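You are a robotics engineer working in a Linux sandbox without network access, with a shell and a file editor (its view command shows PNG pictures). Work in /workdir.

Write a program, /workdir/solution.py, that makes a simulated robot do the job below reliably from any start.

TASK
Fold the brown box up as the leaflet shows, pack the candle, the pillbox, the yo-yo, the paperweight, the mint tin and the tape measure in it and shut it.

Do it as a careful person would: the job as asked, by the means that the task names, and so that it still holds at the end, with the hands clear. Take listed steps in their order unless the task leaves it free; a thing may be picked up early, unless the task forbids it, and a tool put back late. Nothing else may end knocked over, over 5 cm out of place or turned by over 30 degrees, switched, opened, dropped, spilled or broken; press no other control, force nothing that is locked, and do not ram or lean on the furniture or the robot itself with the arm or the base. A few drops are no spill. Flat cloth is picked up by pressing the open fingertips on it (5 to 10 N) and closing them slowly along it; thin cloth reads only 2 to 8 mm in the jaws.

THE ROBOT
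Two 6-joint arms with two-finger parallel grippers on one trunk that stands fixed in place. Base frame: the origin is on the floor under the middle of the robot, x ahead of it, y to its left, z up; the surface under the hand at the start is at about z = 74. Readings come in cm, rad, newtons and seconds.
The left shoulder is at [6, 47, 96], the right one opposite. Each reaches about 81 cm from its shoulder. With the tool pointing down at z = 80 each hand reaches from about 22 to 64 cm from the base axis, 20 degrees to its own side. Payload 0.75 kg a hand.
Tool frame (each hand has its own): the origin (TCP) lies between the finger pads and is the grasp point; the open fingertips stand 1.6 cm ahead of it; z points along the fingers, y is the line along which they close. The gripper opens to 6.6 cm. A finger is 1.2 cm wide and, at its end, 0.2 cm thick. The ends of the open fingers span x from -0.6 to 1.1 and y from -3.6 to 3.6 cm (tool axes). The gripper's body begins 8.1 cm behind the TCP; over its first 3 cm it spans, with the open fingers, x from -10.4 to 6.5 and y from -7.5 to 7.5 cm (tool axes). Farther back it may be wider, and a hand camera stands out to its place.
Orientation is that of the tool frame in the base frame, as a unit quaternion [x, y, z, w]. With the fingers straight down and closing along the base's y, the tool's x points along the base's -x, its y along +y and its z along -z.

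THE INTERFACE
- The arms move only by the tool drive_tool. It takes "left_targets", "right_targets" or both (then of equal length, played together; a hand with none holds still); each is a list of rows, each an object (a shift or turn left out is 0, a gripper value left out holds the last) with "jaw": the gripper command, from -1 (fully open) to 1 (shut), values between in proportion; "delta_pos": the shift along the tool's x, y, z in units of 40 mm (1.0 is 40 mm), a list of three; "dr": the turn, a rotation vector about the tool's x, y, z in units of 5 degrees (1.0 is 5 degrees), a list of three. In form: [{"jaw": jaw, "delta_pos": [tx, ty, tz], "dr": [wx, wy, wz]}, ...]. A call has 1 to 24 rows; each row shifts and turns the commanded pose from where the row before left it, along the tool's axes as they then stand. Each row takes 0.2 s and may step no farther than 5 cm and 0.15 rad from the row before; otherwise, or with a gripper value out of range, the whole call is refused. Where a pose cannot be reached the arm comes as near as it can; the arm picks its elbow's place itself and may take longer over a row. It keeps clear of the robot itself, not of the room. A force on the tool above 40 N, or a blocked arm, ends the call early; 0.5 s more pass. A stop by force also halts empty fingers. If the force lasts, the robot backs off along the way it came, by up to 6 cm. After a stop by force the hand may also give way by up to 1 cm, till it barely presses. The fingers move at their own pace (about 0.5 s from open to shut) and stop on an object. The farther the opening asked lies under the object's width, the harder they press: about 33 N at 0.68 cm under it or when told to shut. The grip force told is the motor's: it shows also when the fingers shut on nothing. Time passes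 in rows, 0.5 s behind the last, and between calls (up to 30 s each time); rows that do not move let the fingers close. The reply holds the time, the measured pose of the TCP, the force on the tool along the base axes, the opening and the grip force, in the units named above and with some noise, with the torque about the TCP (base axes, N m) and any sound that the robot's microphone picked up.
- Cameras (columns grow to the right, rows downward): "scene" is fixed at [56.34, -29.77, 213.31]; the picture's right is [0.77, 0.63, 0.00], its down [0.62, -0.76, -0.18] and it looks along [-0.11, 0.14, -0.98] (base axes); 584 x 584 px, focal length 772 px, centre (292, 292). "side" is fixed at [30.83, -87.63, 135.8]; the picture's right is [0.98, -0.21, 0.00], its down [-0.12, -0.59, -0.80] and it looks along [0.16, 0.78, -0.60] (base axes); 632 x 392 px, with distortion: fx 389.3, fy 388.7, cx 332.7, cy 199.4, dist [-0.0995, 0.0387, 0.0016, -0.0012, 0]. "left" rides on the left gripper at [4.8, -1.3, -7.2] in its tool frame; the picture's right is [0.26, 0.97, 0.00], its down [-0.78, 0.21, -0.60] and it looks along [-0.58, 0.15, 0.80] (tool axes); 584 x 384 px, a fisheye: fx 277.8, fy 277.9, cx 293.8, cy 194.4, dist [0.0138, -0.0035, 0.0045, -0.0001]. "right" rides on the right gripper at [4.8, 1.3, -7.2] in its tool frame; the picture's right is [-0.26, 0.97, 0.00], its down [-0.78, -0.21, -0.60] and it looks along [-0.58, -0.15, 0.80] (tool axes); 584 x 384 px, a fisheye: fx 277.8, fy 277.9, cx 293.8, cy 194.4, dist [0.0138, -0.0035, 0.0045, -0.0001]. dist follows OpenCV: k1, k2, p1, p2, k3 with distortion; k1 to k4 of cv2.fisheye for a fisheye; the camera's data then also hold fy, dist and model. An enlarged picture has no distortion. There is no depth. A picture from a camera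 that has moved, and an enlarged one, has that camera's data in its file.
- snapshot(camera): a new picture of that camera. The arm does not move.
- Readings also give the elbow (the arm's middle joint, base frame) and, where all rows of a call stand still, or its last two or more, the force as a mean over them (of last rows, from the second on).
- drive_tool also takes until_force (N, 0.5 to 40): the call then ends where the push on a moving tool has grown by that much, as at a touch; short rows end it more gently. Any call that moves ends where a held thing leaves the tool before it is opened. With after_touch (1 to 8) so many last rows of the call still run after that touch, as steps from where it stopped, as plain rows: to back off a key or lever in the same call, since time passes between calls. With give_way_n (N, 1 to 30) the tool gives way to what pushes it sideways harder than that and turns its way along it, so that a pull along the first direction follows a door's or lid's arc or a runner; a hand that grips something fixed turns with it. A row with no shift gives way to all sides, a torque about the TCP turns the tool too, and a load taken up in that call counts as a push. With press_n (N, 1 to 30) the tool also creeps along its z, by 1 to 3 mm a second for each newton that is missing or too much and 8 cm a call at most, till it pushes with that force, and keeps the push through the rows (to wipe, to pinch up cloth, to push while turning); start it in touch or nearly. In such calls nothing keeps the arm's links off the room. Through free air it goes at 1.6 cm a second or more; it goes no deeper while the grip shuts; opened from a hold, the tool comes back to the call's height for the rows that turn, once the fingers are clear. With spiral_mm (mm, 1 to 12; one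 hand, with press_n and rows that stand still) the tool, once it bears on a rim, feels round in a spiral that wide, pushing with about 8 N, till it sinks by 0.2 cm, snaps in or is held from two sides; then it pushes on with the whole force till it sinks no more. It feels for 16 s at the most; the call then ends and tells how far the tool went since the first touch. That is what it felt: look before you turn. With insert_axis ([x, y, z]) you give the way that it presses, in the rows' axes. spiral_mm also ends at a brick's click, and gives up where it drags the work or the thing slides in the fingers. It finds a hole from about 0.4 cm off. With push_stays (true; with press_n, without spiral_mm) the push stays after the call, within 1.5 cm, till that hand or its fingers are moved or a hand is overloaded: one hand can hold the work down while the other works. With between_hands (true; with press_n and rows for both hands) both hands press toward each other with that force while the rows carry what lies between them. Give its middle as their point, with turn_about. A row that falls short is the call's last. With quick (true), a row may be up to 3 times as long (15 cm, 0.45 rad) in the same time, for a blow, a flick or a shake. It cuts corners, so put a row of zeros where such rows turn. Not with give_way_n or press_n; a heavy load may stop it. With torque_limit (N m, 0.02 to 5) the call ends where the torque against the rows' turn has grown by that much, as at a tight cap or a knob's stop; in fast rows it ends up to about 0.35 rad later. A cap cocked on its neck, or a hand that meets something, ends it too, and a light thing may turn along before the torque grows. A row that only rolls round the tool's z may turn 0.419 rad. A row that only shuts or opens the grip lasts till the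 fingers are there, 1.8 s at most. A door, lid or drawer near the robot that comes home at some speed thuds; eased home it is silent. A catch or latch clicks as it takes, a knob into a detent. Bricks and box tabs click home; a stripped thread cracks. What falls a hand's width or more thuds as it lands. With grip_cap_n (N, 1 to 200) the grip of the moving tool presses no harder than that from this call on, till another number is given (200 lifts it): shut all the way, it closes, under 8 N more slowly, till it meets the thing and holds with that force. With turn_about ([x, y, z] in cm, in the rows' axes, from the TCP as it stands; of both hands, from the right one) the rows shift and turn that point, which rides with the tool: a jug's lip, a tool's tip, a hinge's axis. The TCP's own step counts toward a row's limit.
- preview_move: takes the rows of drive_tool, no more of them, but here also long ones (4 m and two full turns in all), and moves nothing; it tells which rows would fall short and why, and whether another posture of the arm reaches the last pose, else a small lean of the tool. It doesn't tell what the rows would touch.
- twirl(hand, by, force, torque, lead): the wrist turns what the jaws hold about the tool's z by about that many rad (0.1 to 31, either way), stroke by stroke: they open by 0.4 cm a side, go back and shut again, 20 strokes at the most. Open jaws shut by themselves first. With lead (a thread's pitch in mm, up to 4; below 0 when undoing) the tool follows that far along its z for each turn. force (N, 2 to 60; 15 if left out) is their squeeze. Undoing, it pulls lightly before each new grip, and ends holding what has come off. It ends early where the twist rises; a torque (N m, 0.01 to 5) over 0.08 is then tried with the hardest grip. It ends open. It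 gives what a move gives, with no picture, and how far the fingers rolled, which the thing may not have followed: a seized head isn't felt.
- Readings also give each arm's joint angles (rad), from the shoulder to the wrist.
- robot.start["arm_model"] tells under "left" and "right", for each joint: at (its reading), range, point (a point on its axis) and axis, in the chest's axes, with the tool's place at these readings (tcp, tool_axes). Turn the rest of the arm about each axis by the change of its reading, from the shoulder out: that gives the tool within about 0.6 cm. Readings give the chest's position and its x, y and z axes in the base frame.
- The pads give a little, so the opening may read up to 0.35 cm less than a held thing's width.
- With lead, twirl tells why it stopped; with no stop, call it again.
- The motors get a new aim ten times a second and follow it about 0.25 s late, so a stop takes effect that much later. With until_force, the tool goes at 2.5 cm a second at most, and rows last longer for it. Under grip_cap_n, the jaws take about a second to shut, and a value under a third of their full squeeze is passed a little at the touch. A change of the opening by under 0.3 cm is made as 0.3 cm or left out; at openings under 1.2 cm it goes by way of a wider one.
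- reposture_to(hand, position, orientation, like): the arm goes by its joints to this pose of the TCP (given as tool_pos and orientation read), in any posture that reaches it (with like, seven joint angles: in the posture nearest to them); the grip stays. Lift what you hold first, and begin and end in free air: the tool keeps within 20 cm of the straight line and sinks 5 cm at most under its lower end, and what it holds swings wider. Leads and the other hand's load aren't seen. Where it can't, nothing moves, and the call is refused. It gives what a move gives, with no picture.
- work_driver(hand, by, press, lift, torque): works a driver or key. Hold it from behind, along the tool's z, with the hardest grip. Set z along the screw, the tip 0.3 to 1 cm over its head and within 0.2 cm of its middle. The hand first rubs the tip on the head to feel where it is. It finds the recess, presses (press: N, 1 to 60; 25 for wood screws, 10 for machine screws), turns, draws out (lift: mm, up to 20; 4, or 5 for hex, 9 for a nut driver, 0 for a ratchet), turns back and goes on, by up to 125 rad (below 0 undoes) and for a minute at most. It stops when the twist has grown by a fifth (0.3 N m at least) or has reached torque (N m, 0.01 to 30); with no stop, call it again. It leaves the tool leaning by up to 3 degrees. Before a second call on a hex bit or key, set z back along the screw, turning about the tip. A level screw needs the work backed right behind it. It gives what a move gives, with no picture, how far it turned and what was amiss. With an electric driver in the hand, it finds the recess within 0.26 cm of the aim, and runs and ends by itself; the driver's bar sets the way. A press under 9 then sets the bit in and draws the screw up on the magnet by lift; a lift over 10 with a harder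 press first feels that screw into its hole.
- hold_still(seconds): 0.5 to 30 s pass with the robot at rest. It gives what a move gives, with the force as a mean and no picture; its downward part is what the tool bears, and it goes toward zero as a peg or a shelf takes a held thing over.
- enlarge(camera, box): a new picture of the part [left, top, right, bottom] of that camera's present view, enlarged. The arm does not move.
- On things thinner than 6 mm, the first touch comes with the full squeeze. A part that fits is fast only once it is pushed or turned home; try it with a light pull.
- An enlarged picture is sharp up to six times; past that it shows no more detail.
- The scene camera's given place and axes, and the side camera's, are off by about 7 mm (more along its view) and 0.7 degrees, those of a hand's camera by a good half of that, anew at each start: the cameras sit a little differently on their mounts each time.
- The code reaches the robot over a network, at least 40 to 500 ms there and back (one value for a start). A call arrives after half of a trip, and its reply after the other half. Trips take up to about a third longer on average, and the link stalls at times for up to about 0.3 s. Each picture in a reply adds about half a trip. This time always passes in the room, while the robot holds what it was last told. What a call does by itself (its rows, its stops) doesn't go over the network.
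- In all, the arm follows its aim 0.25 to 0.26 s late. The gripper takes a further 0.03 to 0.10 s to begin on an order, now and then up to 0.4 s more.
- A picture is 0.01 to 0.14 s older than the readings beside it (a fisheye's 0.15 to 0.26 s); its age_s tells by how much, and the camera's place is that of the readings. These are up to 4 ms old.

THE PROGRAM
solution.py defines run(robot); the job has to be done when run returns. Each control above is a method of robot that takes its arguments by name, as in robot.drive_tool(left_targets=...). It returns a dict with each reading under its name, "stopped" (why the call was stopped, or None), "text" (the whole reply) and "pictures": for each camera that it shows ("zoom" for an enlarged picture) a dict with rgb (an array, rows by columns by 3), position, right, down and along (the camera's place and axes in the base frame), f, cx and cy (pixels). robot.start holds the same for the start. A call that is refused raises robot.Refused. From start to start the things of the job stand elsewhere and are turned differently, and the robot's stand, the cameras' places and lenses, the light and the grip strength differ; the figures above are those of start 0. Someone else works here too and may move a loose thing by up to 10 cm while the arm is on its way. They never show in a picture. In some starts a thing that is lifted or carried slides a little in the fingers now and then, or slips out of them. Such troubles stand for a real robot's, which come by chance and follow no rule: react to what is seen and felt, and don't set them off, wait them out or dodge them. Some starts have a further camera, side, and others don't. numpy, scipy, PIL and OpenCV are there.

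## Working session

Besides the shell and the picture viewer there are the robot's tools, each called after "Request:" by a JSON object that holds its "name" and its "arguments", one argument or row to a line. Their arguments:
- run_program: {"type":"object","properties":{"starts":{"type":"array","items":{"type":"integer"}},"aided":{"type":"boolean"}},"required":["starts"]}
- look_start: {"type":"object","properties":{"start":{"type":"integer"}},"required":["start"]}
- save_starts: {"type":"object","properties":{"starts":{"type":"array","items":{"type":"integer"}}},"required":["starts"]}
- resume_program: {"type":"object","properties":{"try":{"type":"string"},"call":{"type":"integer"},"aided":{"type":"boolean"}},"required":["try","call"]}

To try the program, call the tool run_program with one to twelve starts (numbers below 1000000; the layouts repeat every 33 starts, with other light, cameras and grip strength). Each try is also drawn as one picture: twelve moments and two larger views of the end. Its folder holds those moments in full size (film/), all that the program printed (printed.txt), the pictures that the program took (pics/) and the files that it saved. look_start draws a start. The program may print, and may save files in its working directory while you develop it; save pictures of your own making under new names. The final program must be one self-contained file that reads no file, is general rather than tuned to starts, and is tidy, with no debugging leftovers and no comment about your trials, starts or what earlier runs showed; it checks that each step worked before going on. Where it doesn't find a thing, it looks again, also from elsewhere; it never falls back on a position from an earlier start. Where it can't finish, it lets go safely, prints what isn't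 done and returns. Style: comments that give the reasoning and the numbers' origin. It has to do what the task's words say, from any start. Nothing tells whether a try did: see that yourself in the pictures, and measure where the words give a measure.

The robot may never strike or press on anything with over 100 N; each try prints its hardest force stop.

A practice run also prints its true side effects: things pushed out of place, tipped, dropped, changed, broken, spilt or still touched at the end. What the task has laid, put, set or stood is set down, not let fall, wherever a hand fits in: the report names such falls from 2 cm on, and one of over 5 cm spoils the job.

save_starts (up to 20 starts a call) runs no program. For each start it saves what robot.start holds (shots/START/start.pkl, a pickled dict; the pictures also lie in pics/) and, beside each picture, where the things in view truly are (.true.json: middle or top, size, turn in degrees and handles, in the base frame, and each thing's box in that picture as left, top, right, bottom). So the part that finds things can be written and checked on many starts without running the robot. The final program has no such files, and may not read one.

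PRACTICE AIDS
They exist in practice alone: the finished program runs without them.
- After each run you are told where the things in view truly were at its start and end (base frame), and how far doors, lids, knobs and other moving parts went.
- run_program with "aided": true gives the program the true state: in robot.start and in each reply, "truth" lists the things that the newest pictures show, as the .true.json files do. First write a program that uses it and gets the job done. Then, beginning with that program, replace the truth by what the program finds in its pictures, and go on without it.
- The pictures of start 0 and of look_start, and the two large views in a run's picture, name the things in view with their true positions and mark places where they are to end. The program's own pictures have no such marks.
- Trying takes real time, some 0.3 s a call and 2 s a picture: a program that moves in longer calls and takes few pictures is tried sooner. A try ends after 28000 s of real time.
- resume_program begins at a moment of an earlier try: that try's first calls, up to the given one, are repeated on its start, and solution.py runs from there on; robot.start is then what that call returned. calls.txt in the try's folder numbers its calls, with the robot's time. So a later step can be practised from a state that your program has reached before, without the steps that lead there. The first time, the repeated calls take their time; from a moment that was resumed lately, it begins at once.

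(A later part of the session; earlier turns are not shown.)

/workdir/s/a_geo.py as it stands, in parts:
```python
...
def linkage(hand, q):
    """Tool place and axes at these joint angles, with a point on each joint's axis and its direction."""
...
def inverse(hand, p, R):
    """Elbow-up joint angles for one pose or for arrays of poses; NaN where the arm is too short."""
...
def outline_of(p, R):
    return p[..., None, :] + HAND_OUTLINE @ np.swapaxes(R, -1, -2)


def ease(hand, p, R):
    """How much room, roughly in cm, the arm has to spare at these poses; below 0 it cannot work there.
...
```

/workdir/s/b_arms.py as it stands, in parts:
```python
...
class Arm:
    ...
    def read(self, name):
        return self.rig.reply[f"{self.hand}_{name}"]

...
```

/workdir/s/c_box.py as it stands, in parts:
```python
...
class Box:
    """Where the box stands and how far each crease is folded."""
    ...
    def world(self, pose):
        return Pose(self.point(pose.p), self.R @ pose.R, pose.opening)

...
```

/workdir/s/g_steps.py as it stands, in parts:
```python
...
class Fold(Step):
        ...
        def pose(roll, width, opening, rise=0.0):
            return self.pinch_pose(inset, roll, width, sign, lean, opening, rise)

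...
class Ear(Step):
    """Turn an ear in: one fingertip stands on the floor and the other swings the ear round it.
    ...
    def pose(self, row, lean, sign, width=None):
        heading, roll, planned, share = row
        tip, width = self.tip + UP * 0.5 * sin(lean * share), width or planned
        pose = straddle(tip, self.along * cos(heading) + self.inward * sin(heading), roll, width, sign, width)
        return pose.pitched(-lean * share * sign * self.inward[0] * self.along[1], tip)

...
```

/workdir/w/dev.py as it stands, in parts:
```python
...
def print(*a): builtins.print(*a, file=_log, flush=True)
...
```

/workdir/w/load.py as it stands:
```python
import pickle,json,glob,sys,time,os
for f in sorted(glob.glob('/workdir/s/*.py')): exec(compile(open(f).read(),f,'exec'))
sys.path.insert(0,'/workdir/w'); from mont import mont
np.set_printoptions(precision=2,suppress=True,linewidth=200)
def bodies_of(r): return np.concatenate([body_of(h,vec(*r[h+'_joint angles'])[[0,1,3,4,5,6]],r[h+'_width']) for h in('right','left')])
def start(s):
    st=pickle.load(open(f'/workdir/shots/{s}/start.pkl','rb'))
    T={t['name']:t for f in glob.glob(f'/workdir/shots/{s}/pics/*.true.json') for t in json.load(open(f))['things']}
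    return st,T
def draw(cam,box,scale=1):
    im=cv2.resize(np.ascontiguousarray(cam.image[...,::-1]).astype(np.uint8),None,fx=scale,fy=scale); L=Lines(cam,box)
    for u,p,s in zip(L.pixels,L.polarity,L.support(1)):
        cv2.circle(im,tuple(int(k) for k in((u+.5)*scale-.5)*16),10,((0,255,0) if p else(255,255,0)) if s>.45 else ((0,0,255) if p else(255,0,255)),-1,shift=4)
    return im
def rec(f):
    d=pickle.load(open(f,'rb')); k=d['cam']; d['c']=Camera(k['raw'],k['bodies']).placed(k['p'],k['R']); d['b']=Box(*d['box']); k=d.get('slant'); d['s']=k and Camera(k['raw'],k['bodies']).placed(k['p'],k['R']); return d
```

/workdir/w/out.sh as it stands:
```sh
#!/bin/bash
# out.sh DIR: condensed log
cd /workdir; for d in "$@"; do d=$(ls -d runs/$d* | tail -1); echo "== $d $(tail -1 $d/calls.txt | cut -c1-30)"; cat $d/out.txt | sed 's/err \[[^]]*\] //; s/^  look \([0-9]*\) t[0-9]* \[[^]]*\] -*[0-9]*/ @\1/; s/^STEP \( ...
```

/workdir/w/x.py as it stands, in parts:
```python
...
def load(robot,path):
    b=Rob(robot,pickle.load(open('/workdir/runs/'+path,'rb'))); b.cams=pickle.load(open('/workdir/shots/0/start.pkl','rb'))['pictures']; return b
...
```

```bash
cd /workdir; for s in 4 9 15 17; do ls -l --time-style=+%T runs/071_start$s/d001* runs/071_start$s/out.txt | awk '{printf $6" "}'; done; echo; sed -i 's/| grep -v -e "^ things"/| grep -v -e "held thing left the tool; the comma" -e "passed its limit $" -e "^ things"/' w/out.sh; W=150 w/out.sh 071_start4 071_start9 071_start15 071_start17
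```

```text
06:39:41 07:09:30 06:39:47 06:44:04 06:39:45 07:05:53 06:39:55 06:47:18 
== runs/071_start4 1093 1898.5 s snapshot
cal right 8 [ 0.02 0.34 -0.66 0.82 -1.39 -1.84] [ 0.48 -0.12 -0.34] t 31.1; carry to [ 40. -17.] 12.0;cal left 16 [-0.08 0.42 -0.47 -2.85 2.13 -0.23] [ 0.45 -0.18 -0.48] t 90.9
87 folding the far side:; way r (-1, 45) 0.2; @107 fs20; @128 fs40; @148 fs80
148 folding the near side:;Stopped (the force on the tool passed its limit at 40 N); looking again.; @170 ns16; @189 ns39/40; @212 fbe0/-9 ns82/84 nfe0/-12 nbe0/-12
212 turning the near front ear in:; carry to [ 42. -18.] -16.0; @223 fbe0/-9 nfe0/-12 nbe0/-12; @244 fbe0/-9 ns78/80 nfe64/64 nbe0/-12
244 turning the near back ear in:; way r (24, -1) 3.2; @262 fbe0/-9 ns81/81 nbe66/65
262 turning the far back ear in:; way r (24, -1) 2.0; @283 fs69 fbe66/66
283 turning the far front ear in:; carry to [ 36. -22.] 0.0; @294 fs81 fbe62; @315 fs69 ffe60 fbe68
315 folding the wall top:; @335 T12 fbe64; @353 T16
353 raising the front wall:; way l (-40, -8) 0.1; @376 F32 T32 ns74 nfe67; way l (-40, -8) 0.0; @399 F38 ffe69
399 rolling the inner wall into its slots:; carry to [ 41. -11.] 4.0; @411 T26 fs81 ffe77 nfe66/67; way l -12 0.6; way l (10, -1) 1.5; 442 click, click; @451 F90
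451 folding the far wing:; @471 fw20; @496 fw78; @519 fw93
519 folding the near wing:; @537 nw26/31; @557 nw92/93
557 folding the tuck:; @578 K27/28; @600 K74/75
600 squaring the back ears:; @630 fbe98/98 nbe96/97
630 raising the back wall:; way r near 3.4; @651 B30/30
651 packing the candle, the pillbox, the yo-yo, the paperweight, the mint tin, the tape measure:; carry to [ 36. -14.] 8.0; @662 T85/81 nbe90; move 663 candle left [34. 17.3] -> [34. -0.3] pitch 5 ; @685 T85/81; move 686 candle right [34.1 -0.2] -> [ 36.6 -18.1] pitch 0 packs; @708 T85/81; move 709 pillbox right [35.1 8.4] -> [ 29.4 -12.1] pitch 10 packs; @732 T85/81; move 733 yo-yo left [43. 18.4] -> [32. 0.2] pitch 0 ; @755 T85/81; move 756 yo-yo right [32.4 0.4] -> [ 35.3 -11.6] pitch 0 packs; @777 T85/81; move 778 paperweight left [44.2 9.5] -> [30. -0.2] pitch 0 ; @800 T85/81; move 801 paperweight right [30.4 -0.2] -> [ 30.8 -18.2] pitch 5 packs;Stopped (the held thing left the tool); looking again.; @818 T85/81; move 819 paperweight right [30.7 -0.4] -> [ 30.4 -18.3] pitch 0 packs; @842 T85/81; move 843 mint tin left [52. 19.4] -> [34.1 -0.2] pitch 0 ; @865 T85/81; move 866 mint tin right [34.2 -0.1] -> [ 42.3 -16.5] pitch 0 packs; @889 T85/81; move 890 tape measure left [53.1 10.7] -> [38. 0.1] pitch 10 ;Stopped (the grip on the tape measure is amiss); looking again.; @904 T85/81; move 907 tape measure left [53.2 10.7] -> [30.2 -0.2] pitch 10 ; @929 T85/81; move 930 tape measure right [30.1 0.2] -> [ 40.8 -10.5] pitch 0 packs; @953 T85/81; @956 T85/81
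956 shutting the lid:; carry to [ 36. -10.] 4.0; @967 T85/81 K71/74; taken F89 T81 I98 B90 L69 K74 fbe98 nbe97 [-0.6 -0.7] tilt 0 [-0. 7.5 9.2]; nested F89 T81 I98 B85 L76 K99 fbe90 nbe91 [-0.6 -0.6] tilt 0 [0.2 5.8 8.6]; in F89 T81 I98 B85 L83 K100 fbe89 nbe90 [-0.6 -0.6] tilt 0 [-0. 6.2 6.3]; down F89 T81 I98 B88 L89 K36 nfe90 nbe90 [-0.6 -0.7] tilt 0 [-0.5 7.7 5. ]; left off F89 T81 I98 B88 L81 K53 fbe92 nbe90 [-0.6 -0.7] tilt 0 [-0.5 8.1 7.2]; @1010 T85/81 I95/98 B54/54 L54/55 K58 fbe94 fw97 nbe76 nw86/92;Stopped (the force on the tool passed its limit at 40 N); looking again.; @1033 T85/81 I95/98 B54 L54 fbe80; STOP 1044 row 11 (right hand): the force on the tool passed its limit;Stopped (the force on the tool passed its limit at 40 N); looking again.; @1056 T85/81 B54/53 L54/55 K47/54 fbe72 fw82; STOP 1068 row 11 (right hand): the force on the tool passed its limit;Stopped (the force on the tool passed its limit at 40 N); looking again.; @1093 T85/81 B45/53 L58/55 K54 fw93 nbe70/97 nw92/90;Giving up: shutting the lid does not take. Not done: shutting the lid.;
== runs/071_start9 216 350.0 s snapshot
cal right 8 [ 0.03 -0.35 -0.02 4.58 0.59 2. ] [ 0.58 0. -0.37] t 43.2;cal left 15 [-0.4 -0.33 0.39 1.46 -1.15 1.94] [-0.24 -0.21 0.41] t 81.6
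76 folding the far side:; @99 fs3; @117 fs3; @137 fs6; @158 fs4; @176 fs0; @196 fs0; @216 fs6;Giving up: folding the far side does not take. Not done: folding the far side, folding the near side, turning the near front ear in, turning the near ;
== runs/071_start15 1032 1761.7 s snapshot
cal right 8 [ 0.01 0.4 -0.91 2.19 -0.68 -0.67] [ 0.13 -0.14 0.49] t 40.0; carry to [ 44. -16.] 16.0; carry to [ 44. -16.] 16.0; carry to [ 44. -16.] 16.0;cal left 15 [-1.22 -0.91 1.19 1.78 0.1 -0.85] [ 0.18 0.02 -0.23] t 140.3
118 folding the far side:; carry to [ 45. -18.] -8.0; 139 ['right hand out of reach, approached as far as the arm can: row 1 (row 1: joint 2 at its end (1 is at the shoulder); short by 0.4 cm and 0.0 rad;Stopped (the right hand fell short); looking again.; @147 fs0; 155 ['right hand out of reach, approached as far as the arm can: row 2 (row 2: joint 2 at its end (1 is at the shoulder); short by 0.5 cm and 0.0 rad;Stopped (the right hand fell short); looking again.; @163 fs0; 170 ['right hand out of reach, approached as far as the arm can: row 1 (row 1: joint 2 at its end (1 is at the shoulder); short by 0.4 cm and 0.0 rad;Stopped (the right hand fell short); looking again.; @178 fs0; @199 fs18; @220 fs37; @244 fs80 fbe0/-7
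244 folding the near side:;Stopped (the force on the tool passed its limit at 40 N); looking again.; @265 fbe0/-7 ns6; @284 fbe0/-7 ns38; @307 fbe0/-7 ns81 nbe0/-11
307 turning the near front ear in:; carry to [ 44. -17.] -12.0; @318 fbe0/-7 nbe0/-11; way r (20, 1) 1.5; @338 fbe0/-7 ns76 nfe66 nbe0/-11
338 turning the near back ear in:; @359 fbe0/-7 ns64 nbe58/61
359 turning the far back ear in:; way r (24, -1) 1.2; @379 fs72 fbe63/64
379 turning the far front ear in:; carry to [ 40. -22.] 8.0; @390 fs80; way r (20, 1) 0.3; @412 fs72 ffe62
412 folding the wall top:; @434 T21
434 raising the front wall:; carry to [ 40. -21.] 8.0; @445 fs80; way l (-40, 0) 0.3; @466 F28 T40 fs72 ffe68; way l (-40, 0) 0.2; @487 F36 T36
487 rolling the inner wall into its slots:; carry to [ 41. -11.] 4.0; @499 T30/18 fs80 ffe75; way l -12 0.9; way l (10, -1) 1.8; 526 click, click; @536 F90
536 folding the far wing:; @557 fw16/22; @580 fw92/90
580 folding the near wing:; @599 T85/81 nw27/29; @620 T85/81 nw92/94
620 folding the tuck:; @639 T85/81 K21/27; @658 T85/81 K70/72
658 squaring the back ears:; way l -22 3.0; @686 fbe93 nbe92/92
686 raising the back wall:; way r near 3.6; way l -22 2.8; @708 B30/30 K69/72
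708 packing the candle, the pillbox, the yo-yo, the paperweight, the mint tin, the tape measure:; carry to [ 42. -12.] 28.0; @719 fbe90; move 721 candle left [45.6 28. ] -> [34.1 -0.3] pitch 5 ; move 745 candle right [34. -0.3] -> [ 44. -15.6] pitch 0 packs; move 768 pillbox left [36.7 27.2] -> [34.1 -0.3] pitch 5 ; move 789 pillbox right [33.7 0.1] -> [ 34.8 -12.5] pitch 0 packs; move 811 yo-yo left [46.4 19. ] -> [34. 0.2] pitch 0 ; move 833 yo-yo right [34.1 0.1] -> [ 39.9 -10.1] pitch 0 packs; move 857 paperweight left [37.4 18.2] -> [34.1 -0.2] pitch 0 ; move 877 paperweight right [34.1 -0.3] -> [ 38.5 -17.7] pitch 10 packs; move 902 mint tin left [47.2 10. ] -> [34.1 -0.2] pitch 0 ; move 926 mint tin right [34. -0.2] -> [ 48.8 -12.2] pitch 0 packs; move 951 tape measure right [38.2 9.2] -> [46.4 -6.8] pitch 20 packs
978 shutting the lid:; carry to [40. -8.] 8.0; @989 K66/72 fbe94/94 nw96/90; taken F89 T81 I98 B91 L70 K72 fbe94 nbe93 [-0.2 -0.4] tilt 0 [-0.3 7.6 9.4]; nested F89 T81 I98 B86 L76 K100 fbe90 nbe90 [-0.2 -0.4] tilt 0 [0.1 5.8 8.6]; in F89 T81 I98 B86 L84 K104 fbe89 nbe89 [-0.1 -0.4] tilt 0 [0.1 6.2 6.4]; down F89 T81 I98 B87 L91 K88 nfe90 nbe89 [-0.1 -0.4] tilt 0 [-0.4 7.9 4.6]; left off F89 T81 I98 B87 L92 K87 fbe89 nbe89 [-0.1 -0.4] tilt 0 [-0.4 8.2 7.1]; @1032 T85/81 B88 L88 K88 fbe90/89 nw90;
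== runs/071_start17 340 582.6 s snapshot
cal right 8 [ 0.01 0.01 0.05 -1.72 -0.92 1.63] [ 0.43 -0.18 -0.33] t 54.5; carry to [ 41. -11.] -12.0;cal left 16 [-0.4 -0.26 0.03 2.18 -2.55 -0.15] [ 0.56 -0.18 -0.31] t 130.7
94 folding the far side:; @115 fs16; @137 fs36; @158 fs76; @181 fs80
181 folding the near side:; carry to [ 41. -10.] -8.0; @215 ns27; way r (1, -10) 2.5; @238 ns80 nbe0/-4
238 turning the near front ear in:; @259 ns78 nfe69 nbe0/-4
259 turning the near back ear in:; 272 ["right hand out of reach, approached as far as the arm can: row 1 (row 1: the arm would meet the robot's body; short by 0.3 cm and 0.087 rad)"];Stopped (the right hand fell short); looking again.; @280 ns70 nfe65 nbe6/6; 293 ["right hand out of reach, approached as far as the arm can: row 1 (row 1: the arm would meet the robot's body; short by 0.3 cm and 0.087 rad)"];Stopped (the right hand fell short); looking again.; @301 ns70 nbe10/9; 312 ["right hand out of reach, approached as far as the arm can: row 4 (row 4: the arm would meet the robot's body; short by 0.4 cm and 0.07 rad)"];Stopped (the right hand fell short); looking again.; @320 ns72 nfe70 nbe10/10; 332 ["right hand out of reach, approached as far as the arm can: row 4 (row 4: the arm would meet the robot's body; short by 0.4 cm and 0.07 rad)"];Stopped (the right hand fell short); looking again.; @340 ns72 nbe10/10;Giving up: turning the near back ear in does not take. Not done: turning the near back ear in, turning the far back ear in, turning the far front ear ;
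```

```bash
cd /workdir; tr() { awk -v a=$2 -v b=$3 '($1>=a && $1<=b && $1+0>0)' runs/$1/trace.txt | sed 's/  */ /g; s/\[ /[/g; s/ \]/]/g; s/\. / /g; s/ way .*//' | cut -c1-130; }; declare -f tr | sed 's/^tr/trc/' > w/trc.sh; echo 'trc "$@"' >> w/trc.sh; chmod +x w/trc.sh; unset tr; w/trc.sh 071_start9 76 135; grep look runs/071_start9/out.txt; echo; w/trc.sh 071_start17 262 275; grep -h "^ *272" runs/071_start17/out.txt
```

```text
77 89 l 20 Q [-19.62 20.66 18.74] e [0.07 0.05 -0.06] F [8 -5 -2.] p0 w6.6/6.6 f0.1
78 91 l 6 Q [-27.05 20.97 18.] e [0.02 0.04 -0.04] F [8 -6 -1.] p0 w6.6/6.6 f0.0
79 96 r 20 Q [15.94 -9.16 13.68] e [-0.15 -0.17 -0.28] F [-15 -6 0.] p0 w6.6/6.6 f0.0
80 99 r 13 Q [11.87 -0 7.34] e [-0.08 -0.11 -0.41] F [-7 -4 3.] p0 w6.6/6.6 f0.1
82 100 r 3 [11.87 -0 0.94] e [-0.18 -0.08 -0.23] F [2 1 4.] p0 w6.6/6.6 f0.0
83 101 r 1 [11.87 -0 0.94] e [0.08 0.05 -0.18] F [4 2 2.] p0 w6.6/6.6 f0.1
84 102 r 1 [11.87 -0 0.94] e [-0 -0.14 -0.26] F [16 12 -7.] p0 w6.6/6.6 f0.0
85 103 r 1 [11.87 -0 0.94] e [-0.02 -0.17 -0.23] F [2 1 -7.] p0 w6.6/6.6 f0.0
86 104 r 2 [11.87 -0 0.24] e [0.13 0.02 0.22] F [-8 -6 5.] p0 w6.6/6.6 f0.1
87 105 r 1 [11.85 0 0.18] e [0.22 0.02 0.08] F [15 11 7.] p5 w6.6/6.59 f0.1
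88 106 r 2 [11.85 0 0.18] e [0.22 0.01 0.07] F [-3 -3 12.] p12 w6.6/6.59 f0.1
89 107 r 2 [11.85 0 0.18] e [0.23 0.01 0.04] F [11 9 19.] p24 w6.6/6.58 f0.0
90 108 r 2 [11.85 0 0.18] e [0.22 0.01 0.04] F [7 5 23.] p30 w6.6/6.6 f0.1
91 109 r 2 [11.85 0 0.18] e [0.23 0.01 0.04] F [-11 -9 24.] p33 w6.6/6.6 f0.0
92 115 r 2 [11.85 0 0.18] e [0.38 -0.06 0.03] F [-3 -3 25.] p33 w0.0/5.6 f9.4
93 117 r 7 [11.03 0 2.42] e [-0.98 -0.3 -1.65] F [5 8 11.] p33 w0.0/0.83 f0.0
94 118 r 3 [11.03 0 2.92] e [-0.26 -0.39 -0.28] F [1 3 -7.] p0 w0.0/0.07 f0.0
95 120 r 7 [12.3 0 1.47] e [0.14 -0.09 0.22] F [-14 -12 4.] p0 w6.6/6.34 f0.1
96 125 r 20 Q [15.84 -17.75 14.87] e [-0.05 -0.08 -0.04] F [15 5 -1.] p0 w6.6/6.34 f0.1
97 128 r 13 Q [12.13 -27.99 18.] e [0.01 0.07 0.03] F [12 -0 -3.] p0 w6.6/6.34 f0.0
100 134 r 20 Q [15.65 -9 13.65] e [-0.09 -0.07 -0.16] F [-14 -6 -0.] p0 w6.6/6.34 f0.1
101 137 r 13 Q [11.87 0 7.34] e [-0.01 0.03 -0.19] F [2 1 5.] p0 w6.6/6.34 f0.0
103 139 r 3 [11.87 0 0.94] e [-0 -0.12 -0.09] F [2 1 4.] p0 w6.6/6.34 f0.1
104 140 r 1 [11.87 0 0.94] e [-0 -0.07 -0.06] F [-18 -11 3.] p0 w6.6/6.34 f0.1
105 141 r 2 [11.87 0 0.24] e [0.11 0.29 0.21] F [-1 -1 5.] p0 w6.6/6.34 f0.3
106 142 r 1 [11.85 -0 0.18] e [0.01 0.3 0.09] F [12 9 10.] p5 w6.6/6.57 f0.1
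107 143 r 2 [11.85 -0 0.18] e [0.02 0.3 0.05] F [12 9 14.] p12 w6.6/6.57 f0.1
108 144 r 2 [11.85 -0 0.18] e [0.01 0.28 0.04] F [6 4 21.] p23 w6.6/6.58 f0.0
109 145 r 2 [11.85 -0 0.18] e [0.02 0.29 0.04] F [-3 -1 24.] p27 w6.6/6.58 f0.0
110 151 r 2 [11.85 -0 0.18] e [0.24 0.24 0.03] F [5 4 24.] p27 w0.0/5.92 f9.8
111 153 r 7 [10.98 -0 2.53] e [-0.99 -0.02 -1.58] F [4 8 12.] p27 w0.0/1.36 f0.1
112 154 r 3 [10.98 -0 3.03] e [-0.13 -0.31 -0.41] F [8 10 -9.] p0 w0.0/0.01 f0.0
113 157 r 7 [12.14 -0 1.47] e [0.08 -0 -0.1] F [-12 -9 3.] p0 w6.6/6.6 f0.1
114 161 r 20 Q [15.41 -17.4 14.88] e [-0.01 0.04 -0.17] F [14 4 -2.] p0 w6.6/6.6 f0.0
115 164 r 13 Q [11.76 -27.44 18.] e [-0.06 0.06 -0.18] F [12 0 -1.] p0 w6.6/6.6 f0.0
118 170 r 20 Q [15.2 -8.17 13.38] e [-0.1 -0.08 -0.22] F [-16 -5 -0.] p0 w6.6/6.6 f0.1
119 173 r 12 Q [11.87 -0 7.34] e [-0 -0.04 -0.27] F [2 2 4.] p0 w6.6/6.6 f0.1
121 175 r 3 [11.87 -0 0.94] e [0.02 -0.13 -0.12] F [2 2 4.] p0 w6.6/6.6 f0.0
122 176 r 1 [11.87 -0 0.94] e [0.01 -0.12 -0.13] F [-18 -12 4.] p0 w6.6/6.6 f0.1
123 176 r 1 [11.87 -0 0.94] e [-0.07 -0.05 -0.09] F [-11 -7 3.] p0 w6.6/6.6 f0.0
124 177 r 1 [11.87 -0 0.94] e [-0.03 0.04 -0.02] F [-17 -12 3.] p0 w6.6/6.6 f0.1
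125 178 r 2 [11.87 -0 0.24] e [0.03 0.09 0.21] F [-18 -13 7.] p0 w6.6/6.58 f0.1
126 179 r 1 [11.85 0 0.18] e [0.1 0.13 0.08] F [11 7 9.] p5 w6.6/6.55 f0.0
127 180 r 2 [11.85 0 0.18] e [0.07 0.08 0.07] F [-6 -4 13.] p12 w6.6/6.6 f0.1
128 181 r 2 [11.85 0 0.18] e [0.09 0.08 0.04] F [-1 1 20.] p24 w6.6/6.57 f0.0
129 182 r 2 [11.85 0 0.18] e [0.1 0.08 0.03] F [0 -0 26.] p29 w6.6/6.57 f0.0
130 188 r 2 [11.85 0 0.18] e [0.38 0.08 0.01] F [-8 -7 25.] p29 w0.0/5.69 f8.4
131 190 r 7 [11.02 -0 2.45] e [-0.81 -0.03 -1.4] F [6 7 12.] p29 w0.0/1.59 f0.1
132 191 r 3 [11.02 -0 2.95] e [-0.2 -0.24 -0.28] F [6 10 -8.] p0 w0.0/0.0 f13.0
133 193 r 7 [12.25 -0 1.47] e [0.25 0.01 0.1] F [-14 -12 3.] p0 w6.6/6.6 f0.1
134 198 r 20 Q [14.87 -17.63 15.11] e [0.08 0.02 -0.09] F [14 4 -2.] p0 w6.6/6.6 f0.0
135 201 r 12 Q [11.21 -26.92 18.] e [0.03 0.05 -0.15] F [11 -1 -2.] p0 w6.6/6.6 f0.0
  look 41 t50 [40.5 -6.9] -29 err [-1.1  1.3  0.9] 
  look 76 t84 [41.8 -8.2] -31 err [ 0.2 -0.  -0.8] 
  look 99 t128 [42.4 -8.9] -32 err [ 0.3 -0.   0.1] fs3
  look 117 t164 [42.9 -9.7] -33 err [ 0.2 -0.  -0.6] fs3
  look 137 t201 [ 43.5 -10.3] -33 err [ 0.2 -0.  -0. ] fs6
  look 158 t239 [ 43.9 -11.1] -33 err [0.3 0.  0.1] fs4
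  look 176 t275 [ 44.1 -11.8] -32 err [ 0.2 -0.1 -0.1] fs0
  look 196 t313 [ 44.5 -12.4] -32 err [ 0.2  0.  -0.2] fs0
  look 216 t350 [ 44.8 -13.1] -31 err [ 0.2 -0.  -0.4] fs6

263 460 r 3 [-11.07 -8.69 1.45] e [-0.22 -0.1 -0.04] F [1 4 4.] p0 w6.6/6.57 f0.1
264 461 r 2 [-9.97 -8.39 1.35] e [-0.11 -0.23 -0.17] F [-6 -9 3.] p0 w6.6/6.57 f0.1
265 462 r 1 [-9.97 -8.39 1.35] e [-0.05 -0.11 -0.11] F [-5 -10 2.] p0 w6.6/6.57 f0.1
266 463 r 1 [-9.97 -8.39 1.35] e [0.02 0.02 0.04] F [-6 -9 2.] p0 w6.6/6.57 f0.3
267 464 r 1 [-9.97 -8.39 0.85] e [0.03 0.15 -0.06] F [-4 -5 7.] p5 w6.6/6.55 f0.1
268 465 r 2 [-9.97 -8.39 0.85] e [0.04 0.17 -0.08] F [-4 -6 6.] p7 w6.6/6.55 f0.1
269 466 r 2 [-9.97 -8.39 0.85] e [0.04 0.19 -0.14] F [-4 -7 15.] p19 w6.6/6.53 f0.0
270 467 r 2 [-9.97 -8.39 0.85] e [0.05 0.25 -0.17] F [-2 -2 19.] p24 w6.6/6.45 f0.0
271 469 r 4 [-9.02 -8.75 0.78] e [-0.17 0.23 -0.17] F [1 4 20.] p24 w6.3/6.51 f0.1
272 470 r 4 [-7.95 -8.44 0.64] e [-1.17 0.04 -0.04] F [1 0 18.] p24 w5.3/6.19 f0.0
273 472 r 4 [-9.12 -8.41 0.97] e [-0.95 0.1 0.52] F [-5 -8 3.] p0 w5.3/5.19 f0.1
274 474 r 2 [-9.12 -8.41 0.97] e [-0.96 0.11 0.51] F [2 4 -1.] p0 w6.6/6.58 f0.0
275 475 r 4 [-10.15 -7.72 10.7] e [-1.59 1.29 -0.72] F [1 -1 -8.] p0 w6.6/6.58 f0.1
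    272 ["right hand out of reach, approached as far as the arm can: row 1 (row 1: the arm would meet the robot's body; short by 0.3 cm and 0.087 rad)"]
```

```bash
cd /workdir; cat > w/t15.py <<'E'
exec(open('/workdir/w/load.py').read())
s=pickle.load(open('runs/071_start17/state_259.pkl','rb')); box=Box(*s['box']); print(box.origin,box.yaw)
e=Ear('near','back')
for sign in (1,-1):
  for k in (0,4,5,8,12):
    P=box.world(e.pose(e.SWING[k],24,sign)); o=outline_of(P.p,P.R); q=inverse('right',P.p,P.R); pts=linkage('right',q)[2]
    i=np.argsort(o[:,0])[:2]; print(sign,k,'ease %.1f'%ease('right',P.p,P.R),'wrist',pts[4],'low x',o[i[0]],i[0]%8,o[i[1]],i[1]%8,'q',q)
E
python3 w/t15.py; w/trc.sh 071_start4 1010 1035; w/trc.sh 071_start15 41 75 | grep -v " Q " | head -30
```

```text
[42.93 -9.85 74.  ] -9.172918080587788
1 0 ease 2.2 wrist [27.26 -8.65 94.58] low x [20.73 -7.46 80.55] 7 [ 22.78 -16.72  82.84] 5 q [ 1.06  0.65  1.72 -0.43  1.04 -1.01]
1 4 ease 0.8 wrist [ 25.76 -11.23  94.54] low x [ 19.29 -11.91  80.44] 7 [21.72 -7.56 80.01] 7 q [ 1.07  0.59  1.86 -0.56  0.87 -1.18]
1 5 ease 0.8 wrist [ 26.02 -12.13  94.74] low x [ 19.33 -13.15  80.77] 7 [21.37 -8.61 80.35] 7 q [ 1.05  0.57  1.89 -0.57  0.81 -1.27]
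1 8 ease 1.6 wrist [ 27.34 -14.42  95.25] low x [ 20.09 -16.75  81.71] 7 [ 20.88 -11.82  81.37] 7 q [ 0.99  0.53  1.94 -0.52  0.67 -1.59]
1 12 ease 3.5 wrist [ 31.27 -15.2   95.97] low x [ 22.04 -14.98  83.48] 7 [ 22.8  -19.91  83.83] 7 q [ 0.9   0.55  1.87 -0.23  0.68 -2.22]
-1 0 ease 4.3 wrist [27.26 -8.65 94.58] low x [ 22.78 -16.72  82.84] 4 [ 24.52 -10.88  80.14] 6 q [ 1.06  0.65  1.72 -0.43  1.04  2.13]
-1 4 ease 5.5 wrist [ 25.76 -11.23  94.54] low x [ 23.96 -13.98  80.04] 6 [ 24.08 -20.11  82.65] 4 q [ 1.07  0.59  1.86 -0.56  0.87  1.96]
-1 5 ease 5.6 wrist [ 26.02 -12.13  94.74] low x [ 24.15 -14.81  80.23] 6 [ 24.84 -20.95  82.74] 4 q [ 1.05  0.57  1.89 -0.57  0.81  1.88]
-1 8 ease 4.8 wrist [ 27.34 -14.42  95.25] low x [ 25.11 -17.12  80.79] 6 [ 25.75 -13.18  80.51] 6 q [ 0.99  0.53  1.94 -0.52  0.67  1.55]
-1 12 ease 4.9 wrist [ 31.27 -15.2   95.97] low x [ 26.86 -14.86  81.76] 6 [ 27.48 -18.8   82.04] 6 q [ 0.9   0.55  1.87 -0.23  0.68  0.92]
1011 1744 l 20 Q [0.54 11.39 24.83] e [-0.1 -0.04 -0.32] F [-8 8 -1.] p0 w3.0/3.0 f0.0
1012 1746 l 9 Q [0 8.35 12.1] e [-0.11 -0.09 -0.36] F [0 -1 5.] p0 w3.0/3.0 f0.1
1014 1748 l 5 [0 8.35 5.1] e [-0.08 0.06 -0.22] F [-3 5 6.] p0 w3.0/3.02 f0.3
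1015 1749 l 2 [0 8.35 5.1] e [-0.03 -0.03 -0.25] F [-1 2 11.] p9 w3.0/3.02 f0.2
1016 1750 l 2 [0 8.35 5.1] e [-0.02 -0.02 -0.29] F [-1 3 17.] p20 w3.0/3.02 f1.0
1017 1751 l 2 [0 8.35 5.1] e [-0.02 -0.07 -0.3] F [-2 3 22.] p25 w3.0/3.02 f0.5
1018 1756 r 20 Q [0.23 -18.04 24.24] e [0.02 -0.02 -0.13] F [11 0 -0.] p0 w3.0/2.97 f0.1
1019 1757 r 6 Q [-0 -16.97 16.25] e [0.01 0.1 -0.27] F [1 1 4.] p0 w3.0/2.97 f0.0
1020 1759 r 5 [-0 -10.5 12.1] e [-0.06 -0.06 -0.14] F [-8 -3 4.] p0 w3.0/2.97 f0.0
1021 1761 r 15 [0 -6.59 5.12] e [1.62 -0.3 4.56] F [2 -2 -1.] p0 w6.0/4.54 f0.4
1022 1762 l 2 [0.97 8.92 5.08] e [-0.1 0.02 -0.23] F [9 -8 -10.] p0 w3.0/3.02 f0.2
1023 1764 l 2 [0.97 8.92 5.08] e [-0.28 -0.06 -0.19] F [8 -10 -8.] p0 w4.5/4.51 f0.2
1024 1765 l 4 [0.91 11.03 14.21] e [-0.05 -0 -0.42] F [1 0 -8.] p0 w4.5/4.51 f0.1
1025 1767 r 5 [-0 -8.85 11.44] e [-0.22 0.16 -0.3] F [9 5 -8.] p0 w3.1/3.16 f0.1
1026 1768 r 3 [-0 -16.97 12.25] e [-0.14 0.12 -0.29] F [10 2 -6.] p0 w3.0/2.86 f0.0
1027 1769 r 2 [-0.14 -16.85 13.01] e [-0.1 0.01 -0.08] F [2 -0 -7.] p0 w3.0/2.86 f0.0
1028 1771 r 2 [-0.14 -16.85 13.01] e [-0.17 -0.06 -0.14] F [-5 -0 -1.] p0 w4.4/4.37 f0.1
1029 1773 r 4 [-0.15 -19.07 22.02] e [-0.22 0.11 -0.13] F [0 2 -7.] p0 w4.4/4.37 f0.0
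1030 1777 r 20 Q [-0.85 -27.89 25.86] e [-0.25 0.12 -0.12] F [3 0 -6.] p0 w6.6/6.55 f0.1
1031 1779 r 4 Q [-0.85 -27.89 18.] e [-0.23 0.07 -0.34] F [0 -1 4.] p0 w6.6/6.55 f0.0
1034 1788 l 14 Q [-0 8.35 12.1] e [-0.29 -0.28 0.05] F [1 -1 4.] p0 w3.0/3.02 f0.0
45 55 r 5 [0 -5 0.3] e [-0.14 -0.02 -0.1] F [2 1 8.] p0 w6.6/6.6 f0.0
46 56 r 2 [0 -5 0.3] e [-0.13 -0.02 -0.1] F [-4 -2 12.] p8 w6.6/6.6 f0.2
47 57 r 2 [0 -5 0.3] e [-0.11 -0.03 -0.11] F [3 1 21.] p17 w6.6/6.57 f0.1
48 59 r 6 [0 -5 0.3] e [0.68 -2.4 -0.13] F [-5 -11 15.] p17 w6.6/6.5 f0.1
49 60 r 2 [0 -5 0.3] e [0.01 0.11 -0.16] F [-2 -2 4.] p0 w6.6/6.6 f0.0
50 61 r 2 [0 -5 0.3] e [0.02 0.1 -0.17] F [-2 -2 4.] p0 w6.6/6.6 f0.1
58 77 r 5 [0 -5 0.3] e [-0.2 -0.16 -0.14] F [0 1 5.] p0 w6.6/6.6 f0.2
59 78 r 2 [0 -5 0.3] e [-0.16 -0.15 -0.14] F [2 1 13.] p8 w6.6/6.57 f0.0
60 79 r 2 [0 -5 0.3] e [-0.17 -0.16 -0.14] F [-1 -1 17.] p16 w6.6/6.57 f0.0
61 80 r 2 [0 -5 0.3] e [-0.16 -0.18 -0.16] F [2 1 21.] p21 w6.6/6.57 f0.1
62 81 r 4 [0 -5 0.3] e [0.49 -1.94 -0.14] F [2 -7 18.] p21 w6.6/6.5 f0.0
63 82 r 2 [0 -5 0.3] e [-0.04 -0.21 -0.13] F [-10 -7 4.] p0 w6.6/6.6 f0.1
64 83 r 2 [0 -5 0.3] e [-0.03 -0.21 -0.13] F [-10 -7 4.] p0 w6.6/6.6 f0.0
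72 99 r 5 [0 -5 0.3] e [-0.16 -0.07 -0.11] F [1 1 5.] p0 w6.6/6.6 f0.1
73 100 r 2 [0 -5 0.3] e [-0.16 -0.07 -0.15] F [-2 -2 13.] p8 w6.6/6.57 f0.0
74 101 r 2 [0 -5 0.3] e [-0.15 -0.08 -0.15] F [4 3 17.] p16 w6.6/6.57 f0.2
75 102 r 2 [0 -5 0.3] e [-0.15 -0.09 -0.15] F [2 1 20.] p21 w6.6/6.57 f0.1
```

```bash
cd /workdir; for r in 070_start1 071_start4 071_start15 071_start17; do echo $r; grep -B1 -A1 "carry to" runs/$r/out.txt | grep -v -e "^--" -e STEP -e "^cal" | sed 's/  */ /g' | cut -c1-48 | tr '\n' ';'; echo; done; w/trc.sh 071_start4 1044 1044;  w/trc.sh 071_start4 976 982
```

```text
070_start1
 look 41 t48 [ 44.5 -12.3] -3 err [0.5 0.5 0.5] ; carry to [ 41. -13.] -4.0; look 56 t71 [ 41.8 -13.3] -3 err [0.6 0.5 1.3] ; carry to [ 41. -13.] 0.0; look 186 t274 [ 41.2 -13.1] 0 err [0.7 0.4 1.2]; carry to [ 36. -15.] 0.0; look 281 t426 [ 36.5 -15. ] 0 err [0.7 0.4 1. ]; carry to [ 41. -11.] 4.0; look 430 t702 [ 41.9 -11.2] 4 err [0.7 0.3 0.5];
071_start4
 look 38 t37 [ 41. -18.4] 20 err [0.8 0.3 0.2] ; carry to [ 40. -17.] 12.0; look 53 t61 [ 40.6 -17.8] 20 err [0.7 0.4 0.3] ; carry to [ 42. -18.] -16.0; look 223 t331 [ 42.6 -18.1] -15 err [0.7 0.7 0.; carry to [ 36. -22.] 0.0; look 294 t443 [ 36.9 -22. ] 0 err [0.6 0.6 0.9]; carry to [ 41. -11.] 4.0; look 411 t670 [ 42.2 -11.3] 5 err [0.5 0.7 0.5]; carry to [ 36. -14.] 8.0; look 662 t1124 [ 36. -14.2] 8 err [0.6 0.6 0.8]; carry to [ 36. -10.] 4.0; look 967 t1628 [ 36.1 -10.6] 5 err [0.6 0.6 0.4;
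071_start15
 look 41 t46 [ 47.3 -20.9] 4 err [0.3 0.7 0.3] ; carry to [ 44. -16.] 16.0; look 54 t68 [ 45.5 -17.5] 7 err [0.3 0.7 0.3] ; carry to [ 44. -16.] 16.0; look 68 t90 [ 45.1 -16.9] 8 err [0.3 0.7 0.7] ; carry to [ 44. -16.] 16.0; look 82 t111 [ 45. -16.8] 8 err [0.3 0.7 0.8] ; carry to [ 45. -18.] -8.0; look 132 t170 [ 43.6 -17.8] 6 err [0.3 0.5 0.4]; carry to [ 44. -17.] -12.0; look 318 t485 [ 44.2 -17.3] -11 err [0.3 0.5 0.; carry to [ 40. -22.] 8.0; look 390 t601 [ 40.8 -21.8] 7 err [0.3 0.4 0.3]; carry to [ 40. -21.] 8.0; look 445 t698 [ 40.8 -21.3] 8 err [0.3 0.5 0.4]; carry to [ 41. -11.] 4.0; look 499 t816 [ 41.7 -11.4] 4 err [0.2 0.4 0.1]; carry to [ 42. -12.] 28.0; look 719 t1213 [ 42.1 -12.1] 28 err [0.2 0.4 0.; carry to [40. -8.] 8.0; look 989 t1659 [39.8 -8.5] 8 err [0.2 0.4 0.5] ;
071_start17
 look 42 t63 [45.1 -6.8] -9 err [ 0.6 -0.4 0.2] ; carry to [ 41. -11.] -12.0; look 57 t91 [ 41.4 -10.4] -10 err [ 0.7 -0.4 0.; carry to [ 41. -10.] -8.0; look 192 t328 [ 41.3 -10.2] -8 err [ 0.7 -0.5 -;
1044 1804 r 15 [-0 -6.59 5.12] e [2.25 -0.61 4.05] F [2 -1 -1.] p0 w6.0/5.88 f0.0
976 1646 r 20 Q [-0 -32.54 12.] e [-0.26 0.05 0.19] F [2 0 4.] p0 w1.0/1.01 f0.0
977 1647 r 1 Q [-0 -32.54 12.] e [-0.26 0.06 0.1] F [0 -0 4.] p0 w1.0/1.01 f0.1
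978 1648 r 5 [-0 -26.29 8.43] e [-0.27 -0.01 0.01] F [9 -4 -8.] p0 w1.0/1.01 f0.1
979 1653 r 20 [-0 -6.68 11.55] e [0.15 -0.34 -0.12] F [-8 -6 3.] p0 w3.4/3.39 f0.0
980 1656 r 13 [0 -6.59 5.12] e [0.09 -0.04 0.1] F [-6 -4 6.] p0 w6.0/5.91 f0.9
981 1657 r 1 [0 -6.59 5.12] e [0.09 -0.01 0.06] F [3 1 6.] p0 w6.0/5.88 f0.4
982 1658 l 2 [0 8.35 5.1] e [-0.04 0.02 -0.25] F [-1 1 4.] p0 w3.0/3.0 f0.0
```

```bash
cd /workdir; w/trc.sh 071_start4 896 900; w/trc.sh 071_start4 913 916; grep -h "seen" runs/071_start4/out.txt runs/071_start15/out.txt | tr -s ' ' | tr '\n' ';'; sed -n 1,94p s/h_pack.py
```

```text
896 1511 l 1 [20.21 22.33 3.32] e [-0.11 -0.08 0.08] F [10 -6 -6.] p0 w6.6/6.61 f0.0
897 1512 l 2 [20.21 22.33 1.72] e [0.06 -0.02 0.16] F [3 -2 4.] p0 w6.6/6.61 f0.0
898 1512 l 1 [20.21 22.33 1.32] e [0.02 0.01 0.17] F [3 -3 4.] p0 w6.6/6.61 f0.1
899 1514 l 2 [20.21 22.33 1.32] e [-0.14 0.16 -0.36] F [-2 1 4.] p0 w0.0/5.38 f13.6
900 1515 l 2 [20.07 22.49 1.27] e [-0.09 0.09 -0.27] F [6 -4 -7.] p0 w0.0/5.38 f13.4
913 1540 l 1 [20.56 22.14 3.4] e [0.08 -0.03 0.02] F [-16 13 2.] p0 w6.6/6.58 f0.2
914 1541 l 2 [20.56 22.14 1.8] e [0.05 0.01 -0.06] F [-5 4 4.] p0 w6.6/6.58 f0.0
915 1542 l 1 [20.56 22.14 1.4] e [0.11 -0.01 -0.01] F [-1 1 4.] p0 w6.6/6.58 f0.1
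916 1544 l 2 [20.56 22.14 1.4] e [0.04 0.04 -0.2] F [-6 4 5.] p0 w0.0/4.82 f13.9
 seen [0. 0.] w 4.48; seen [0. 0.] w 4.48; seen [-0.12 0. ] w 3.78; seen [-0.12 0. ] w 4.82; seen [-0.12 0. ] w 4.76; seen [-0.12 0.12] w 4.45; seen [-0.12 0. ] w 4.45; seen [-0.12 0.13] w 4.45; seen [-0.25 0.12] w 4.12; seen [-0.12 -0.12] w 4.14; seen [-0.12 0.12] w 4.82; seen [-0.25 0. ] w 4.82; seen [-0.25 0.12] w 4.49; seen [ 0. -0.25] w 4.49; seen [-0.12 0.12] w 3.76; seen [ 0.25 -0.12] w 3.76; seen [ 0. -0.12] w 4.85; seen [-0.12 -0.12] w 4.79; seen [-0.25 0. ] w 4.46; seen [-0.12 -0.12] w 4.46; seen [-0.12 0.12] w 4.12; seen [ 0.25 -0.62] w 4.12; seen [-0.25 -0.25] w 4.79;

# -------------------------------------------------------------------------------------- finding the things

def regular(count, radius):
    """Corners of a regular polygon with a side facing along x; `radius` is that of its inscribed circle."""
    angles = (np.arange(count) + 0.5) * 360 / count
    return np.c_[cos(angles), sin(angles)] * radius / cos(180 / count)


def trace(corners, spacing):
    """Points along a counter-clockwise polygon, and the outward normal at each."""
    points, normals = [], []
    for a, b in zip(corners, np.roll(corners, -1, 0)):
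        count = int(np.linalg.norm(b - a) / spacing) + 1
        points += [a + (b - a) * (k + 0.5) / count for k in range(count)]
        normals += [unit(vec(b[1] - a[1], a[0] - b[0]))] * count
    return np.array(points), np.array(normals)


class Kind(NamedTuple):
    """One of the things to pack, with its measured size. The fingers close along its x, across its width."""
    name: str
    width: float
    length: float
    height: float
    face: np.ndarray        # the clearest outline on its top
    period: int             # turn after which that outline looks the same; 0 for a round one
    marks: tuple            # whether the face is printed and whether it has a red ring: 1 yes, -1 no, 0 either
    cell: tuple             # its place on the box's floor


# The cells leave about 1 cm between neighbours and to the lid's wings, and 2 cm for a finger between the rows
# and along the front and the back. The tape measure's length allows for its tab at either end.
KINDS = (Kind("candle", 4.6, 4.6, 2.6, regular(24, 2.36), 0, (-1, 0), (-0.2, -4.0)),
         Kind("pillbox", 3.9, 3.9, 1.8, regular(24, 1.94), 0, (1, -1), (-6.4, 3.0)),
         Kind("yo-yo", 5.0, 5.0, 2.6, regular(24, 1.98), 0, (1, 1), (-0.9, 2.7)),
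         Kind("paperweight", 4.5, 5.2, 2.0, regular(6, 2.25), 60, (1, -1), (-5.9, -3.3)),
         Kind("mint tin", 4.2, 5.6, 1.7, regular(4, 1) * (1.93, 2.66), 180, (1, -1), (5.7, -3.5)),
         Kind("tape measure", 5.0, 6.0, 1.7, regular(24, 2.46), 0, (1, -1), (5.5, 2.7)))


class Thing(NamedTuple):
    kind: Kind
    foot: np.ndarray        # middle of its underside
    heading: float          # direction of its x

    def rim(self):
        """Points round the edge of its top."""
        face = self.kind.face
        edge = trace(face * self.kind.width / 2 / face[:, 0].max(), 0.7)[0]
        return self.foot + self.kind.height * UP + edge @ turn(UP, self.heading).T[:2]

    def crosswise(self):
        """The same thing, to be taken by its ends."""
        kind = self.kind._replace(width=self.kind.length, length=self.kind.width, face=self.kind.face[::-1, ::-1])
        return Thing(kind, self.foot, self.heading + 90)


class TopView:
    """A picture laid flat at the height of the things' tops, in which their outlines are sought."""
    CELL, REACH = 0.125, 30     # the templates reach so many cells from their middle

    def __init__(self, camera, low, high, z):
        self.camera, self.grid, self.z = camera, Grid(low, high, self.CELL), z
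        log = np.log(blur(self.grid.view(camera, z), 0.7) + 8)
        # Edges as complex numbers of twice their direction, so that it is all one which side is the lighter,
        # and of size 1 on their crests unless they are fainter than 0.15 a cm.
        dy, dx = np.gradient(log, self.CELL, axis=(0, 1))
        edges = ((dx + 1j * dy) ** 2).mean(-1)
        strength = np.sqrt(abs(edges)).astype(np.float32)
        self.edges = edges / (strength + 1e-6) / (cv2.dilate(strength, disc(1)) + 0.15)
        # The plain candle mottles by under 0.011 and the prints by over 0.022. Card is 0.3 redder than green,
        # the yo-yo's ring 0.42 or more.
        mottle = blur(abs(blur(log, 1) - blur(log, 4)).mean(-1), 4)
        ring = self.correlate(log[..., 0] - log[..., 1], trace(regular(24, 2.2), 0.05)[0])
        self.marks = np.dstack([(mottle - 0.016) / (mottle + 0.016), np.clip((ring - 0.38) / 0.15, -1, 1)])

    def correlate(self, image, points, weights=1.0):
        """At every cell the weighted mean of the image at these points round it."""
        kernel = np.zeros((2 * self.REACH + 1,) * 2, np.float32)
        cells = np.round(points / self.CELL).astype(int) + self.REACH
        np.add.at(kernel, (cells[:, 1], cells[:, 0]), weights / len(points))
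        return cv2.filter2D(np.ascontiguousarray(image, np.float32), -1, kernel, borderType=cv2.BORDER_CONSTANT)

    def match(self, kind):
        """For every cell how well the kind's outline fits there, up to 1, and at which heading it does."""
        headings, outline, scores = np.arange(0, kind.period or 1, 5), trace(kind.face, 0.05), []
        for heading in headings:
            points, normals = (k @ turn(UP, heading)[:2, :2].T for k in outline)
            wanted = (normals @ (1, 1j)) ** 2
            scores.append(sum(self.correlate(part(self.edges), points, part(wanted)) for part in (np.real, np.imag)))
        unlike = sum(map(abs, kind.marks)) - self.marks @ kind.marks
        return np.max(scores, 0) * (1 - 0.15 * unlike), headings[np.argmax(scores, 0)]
```

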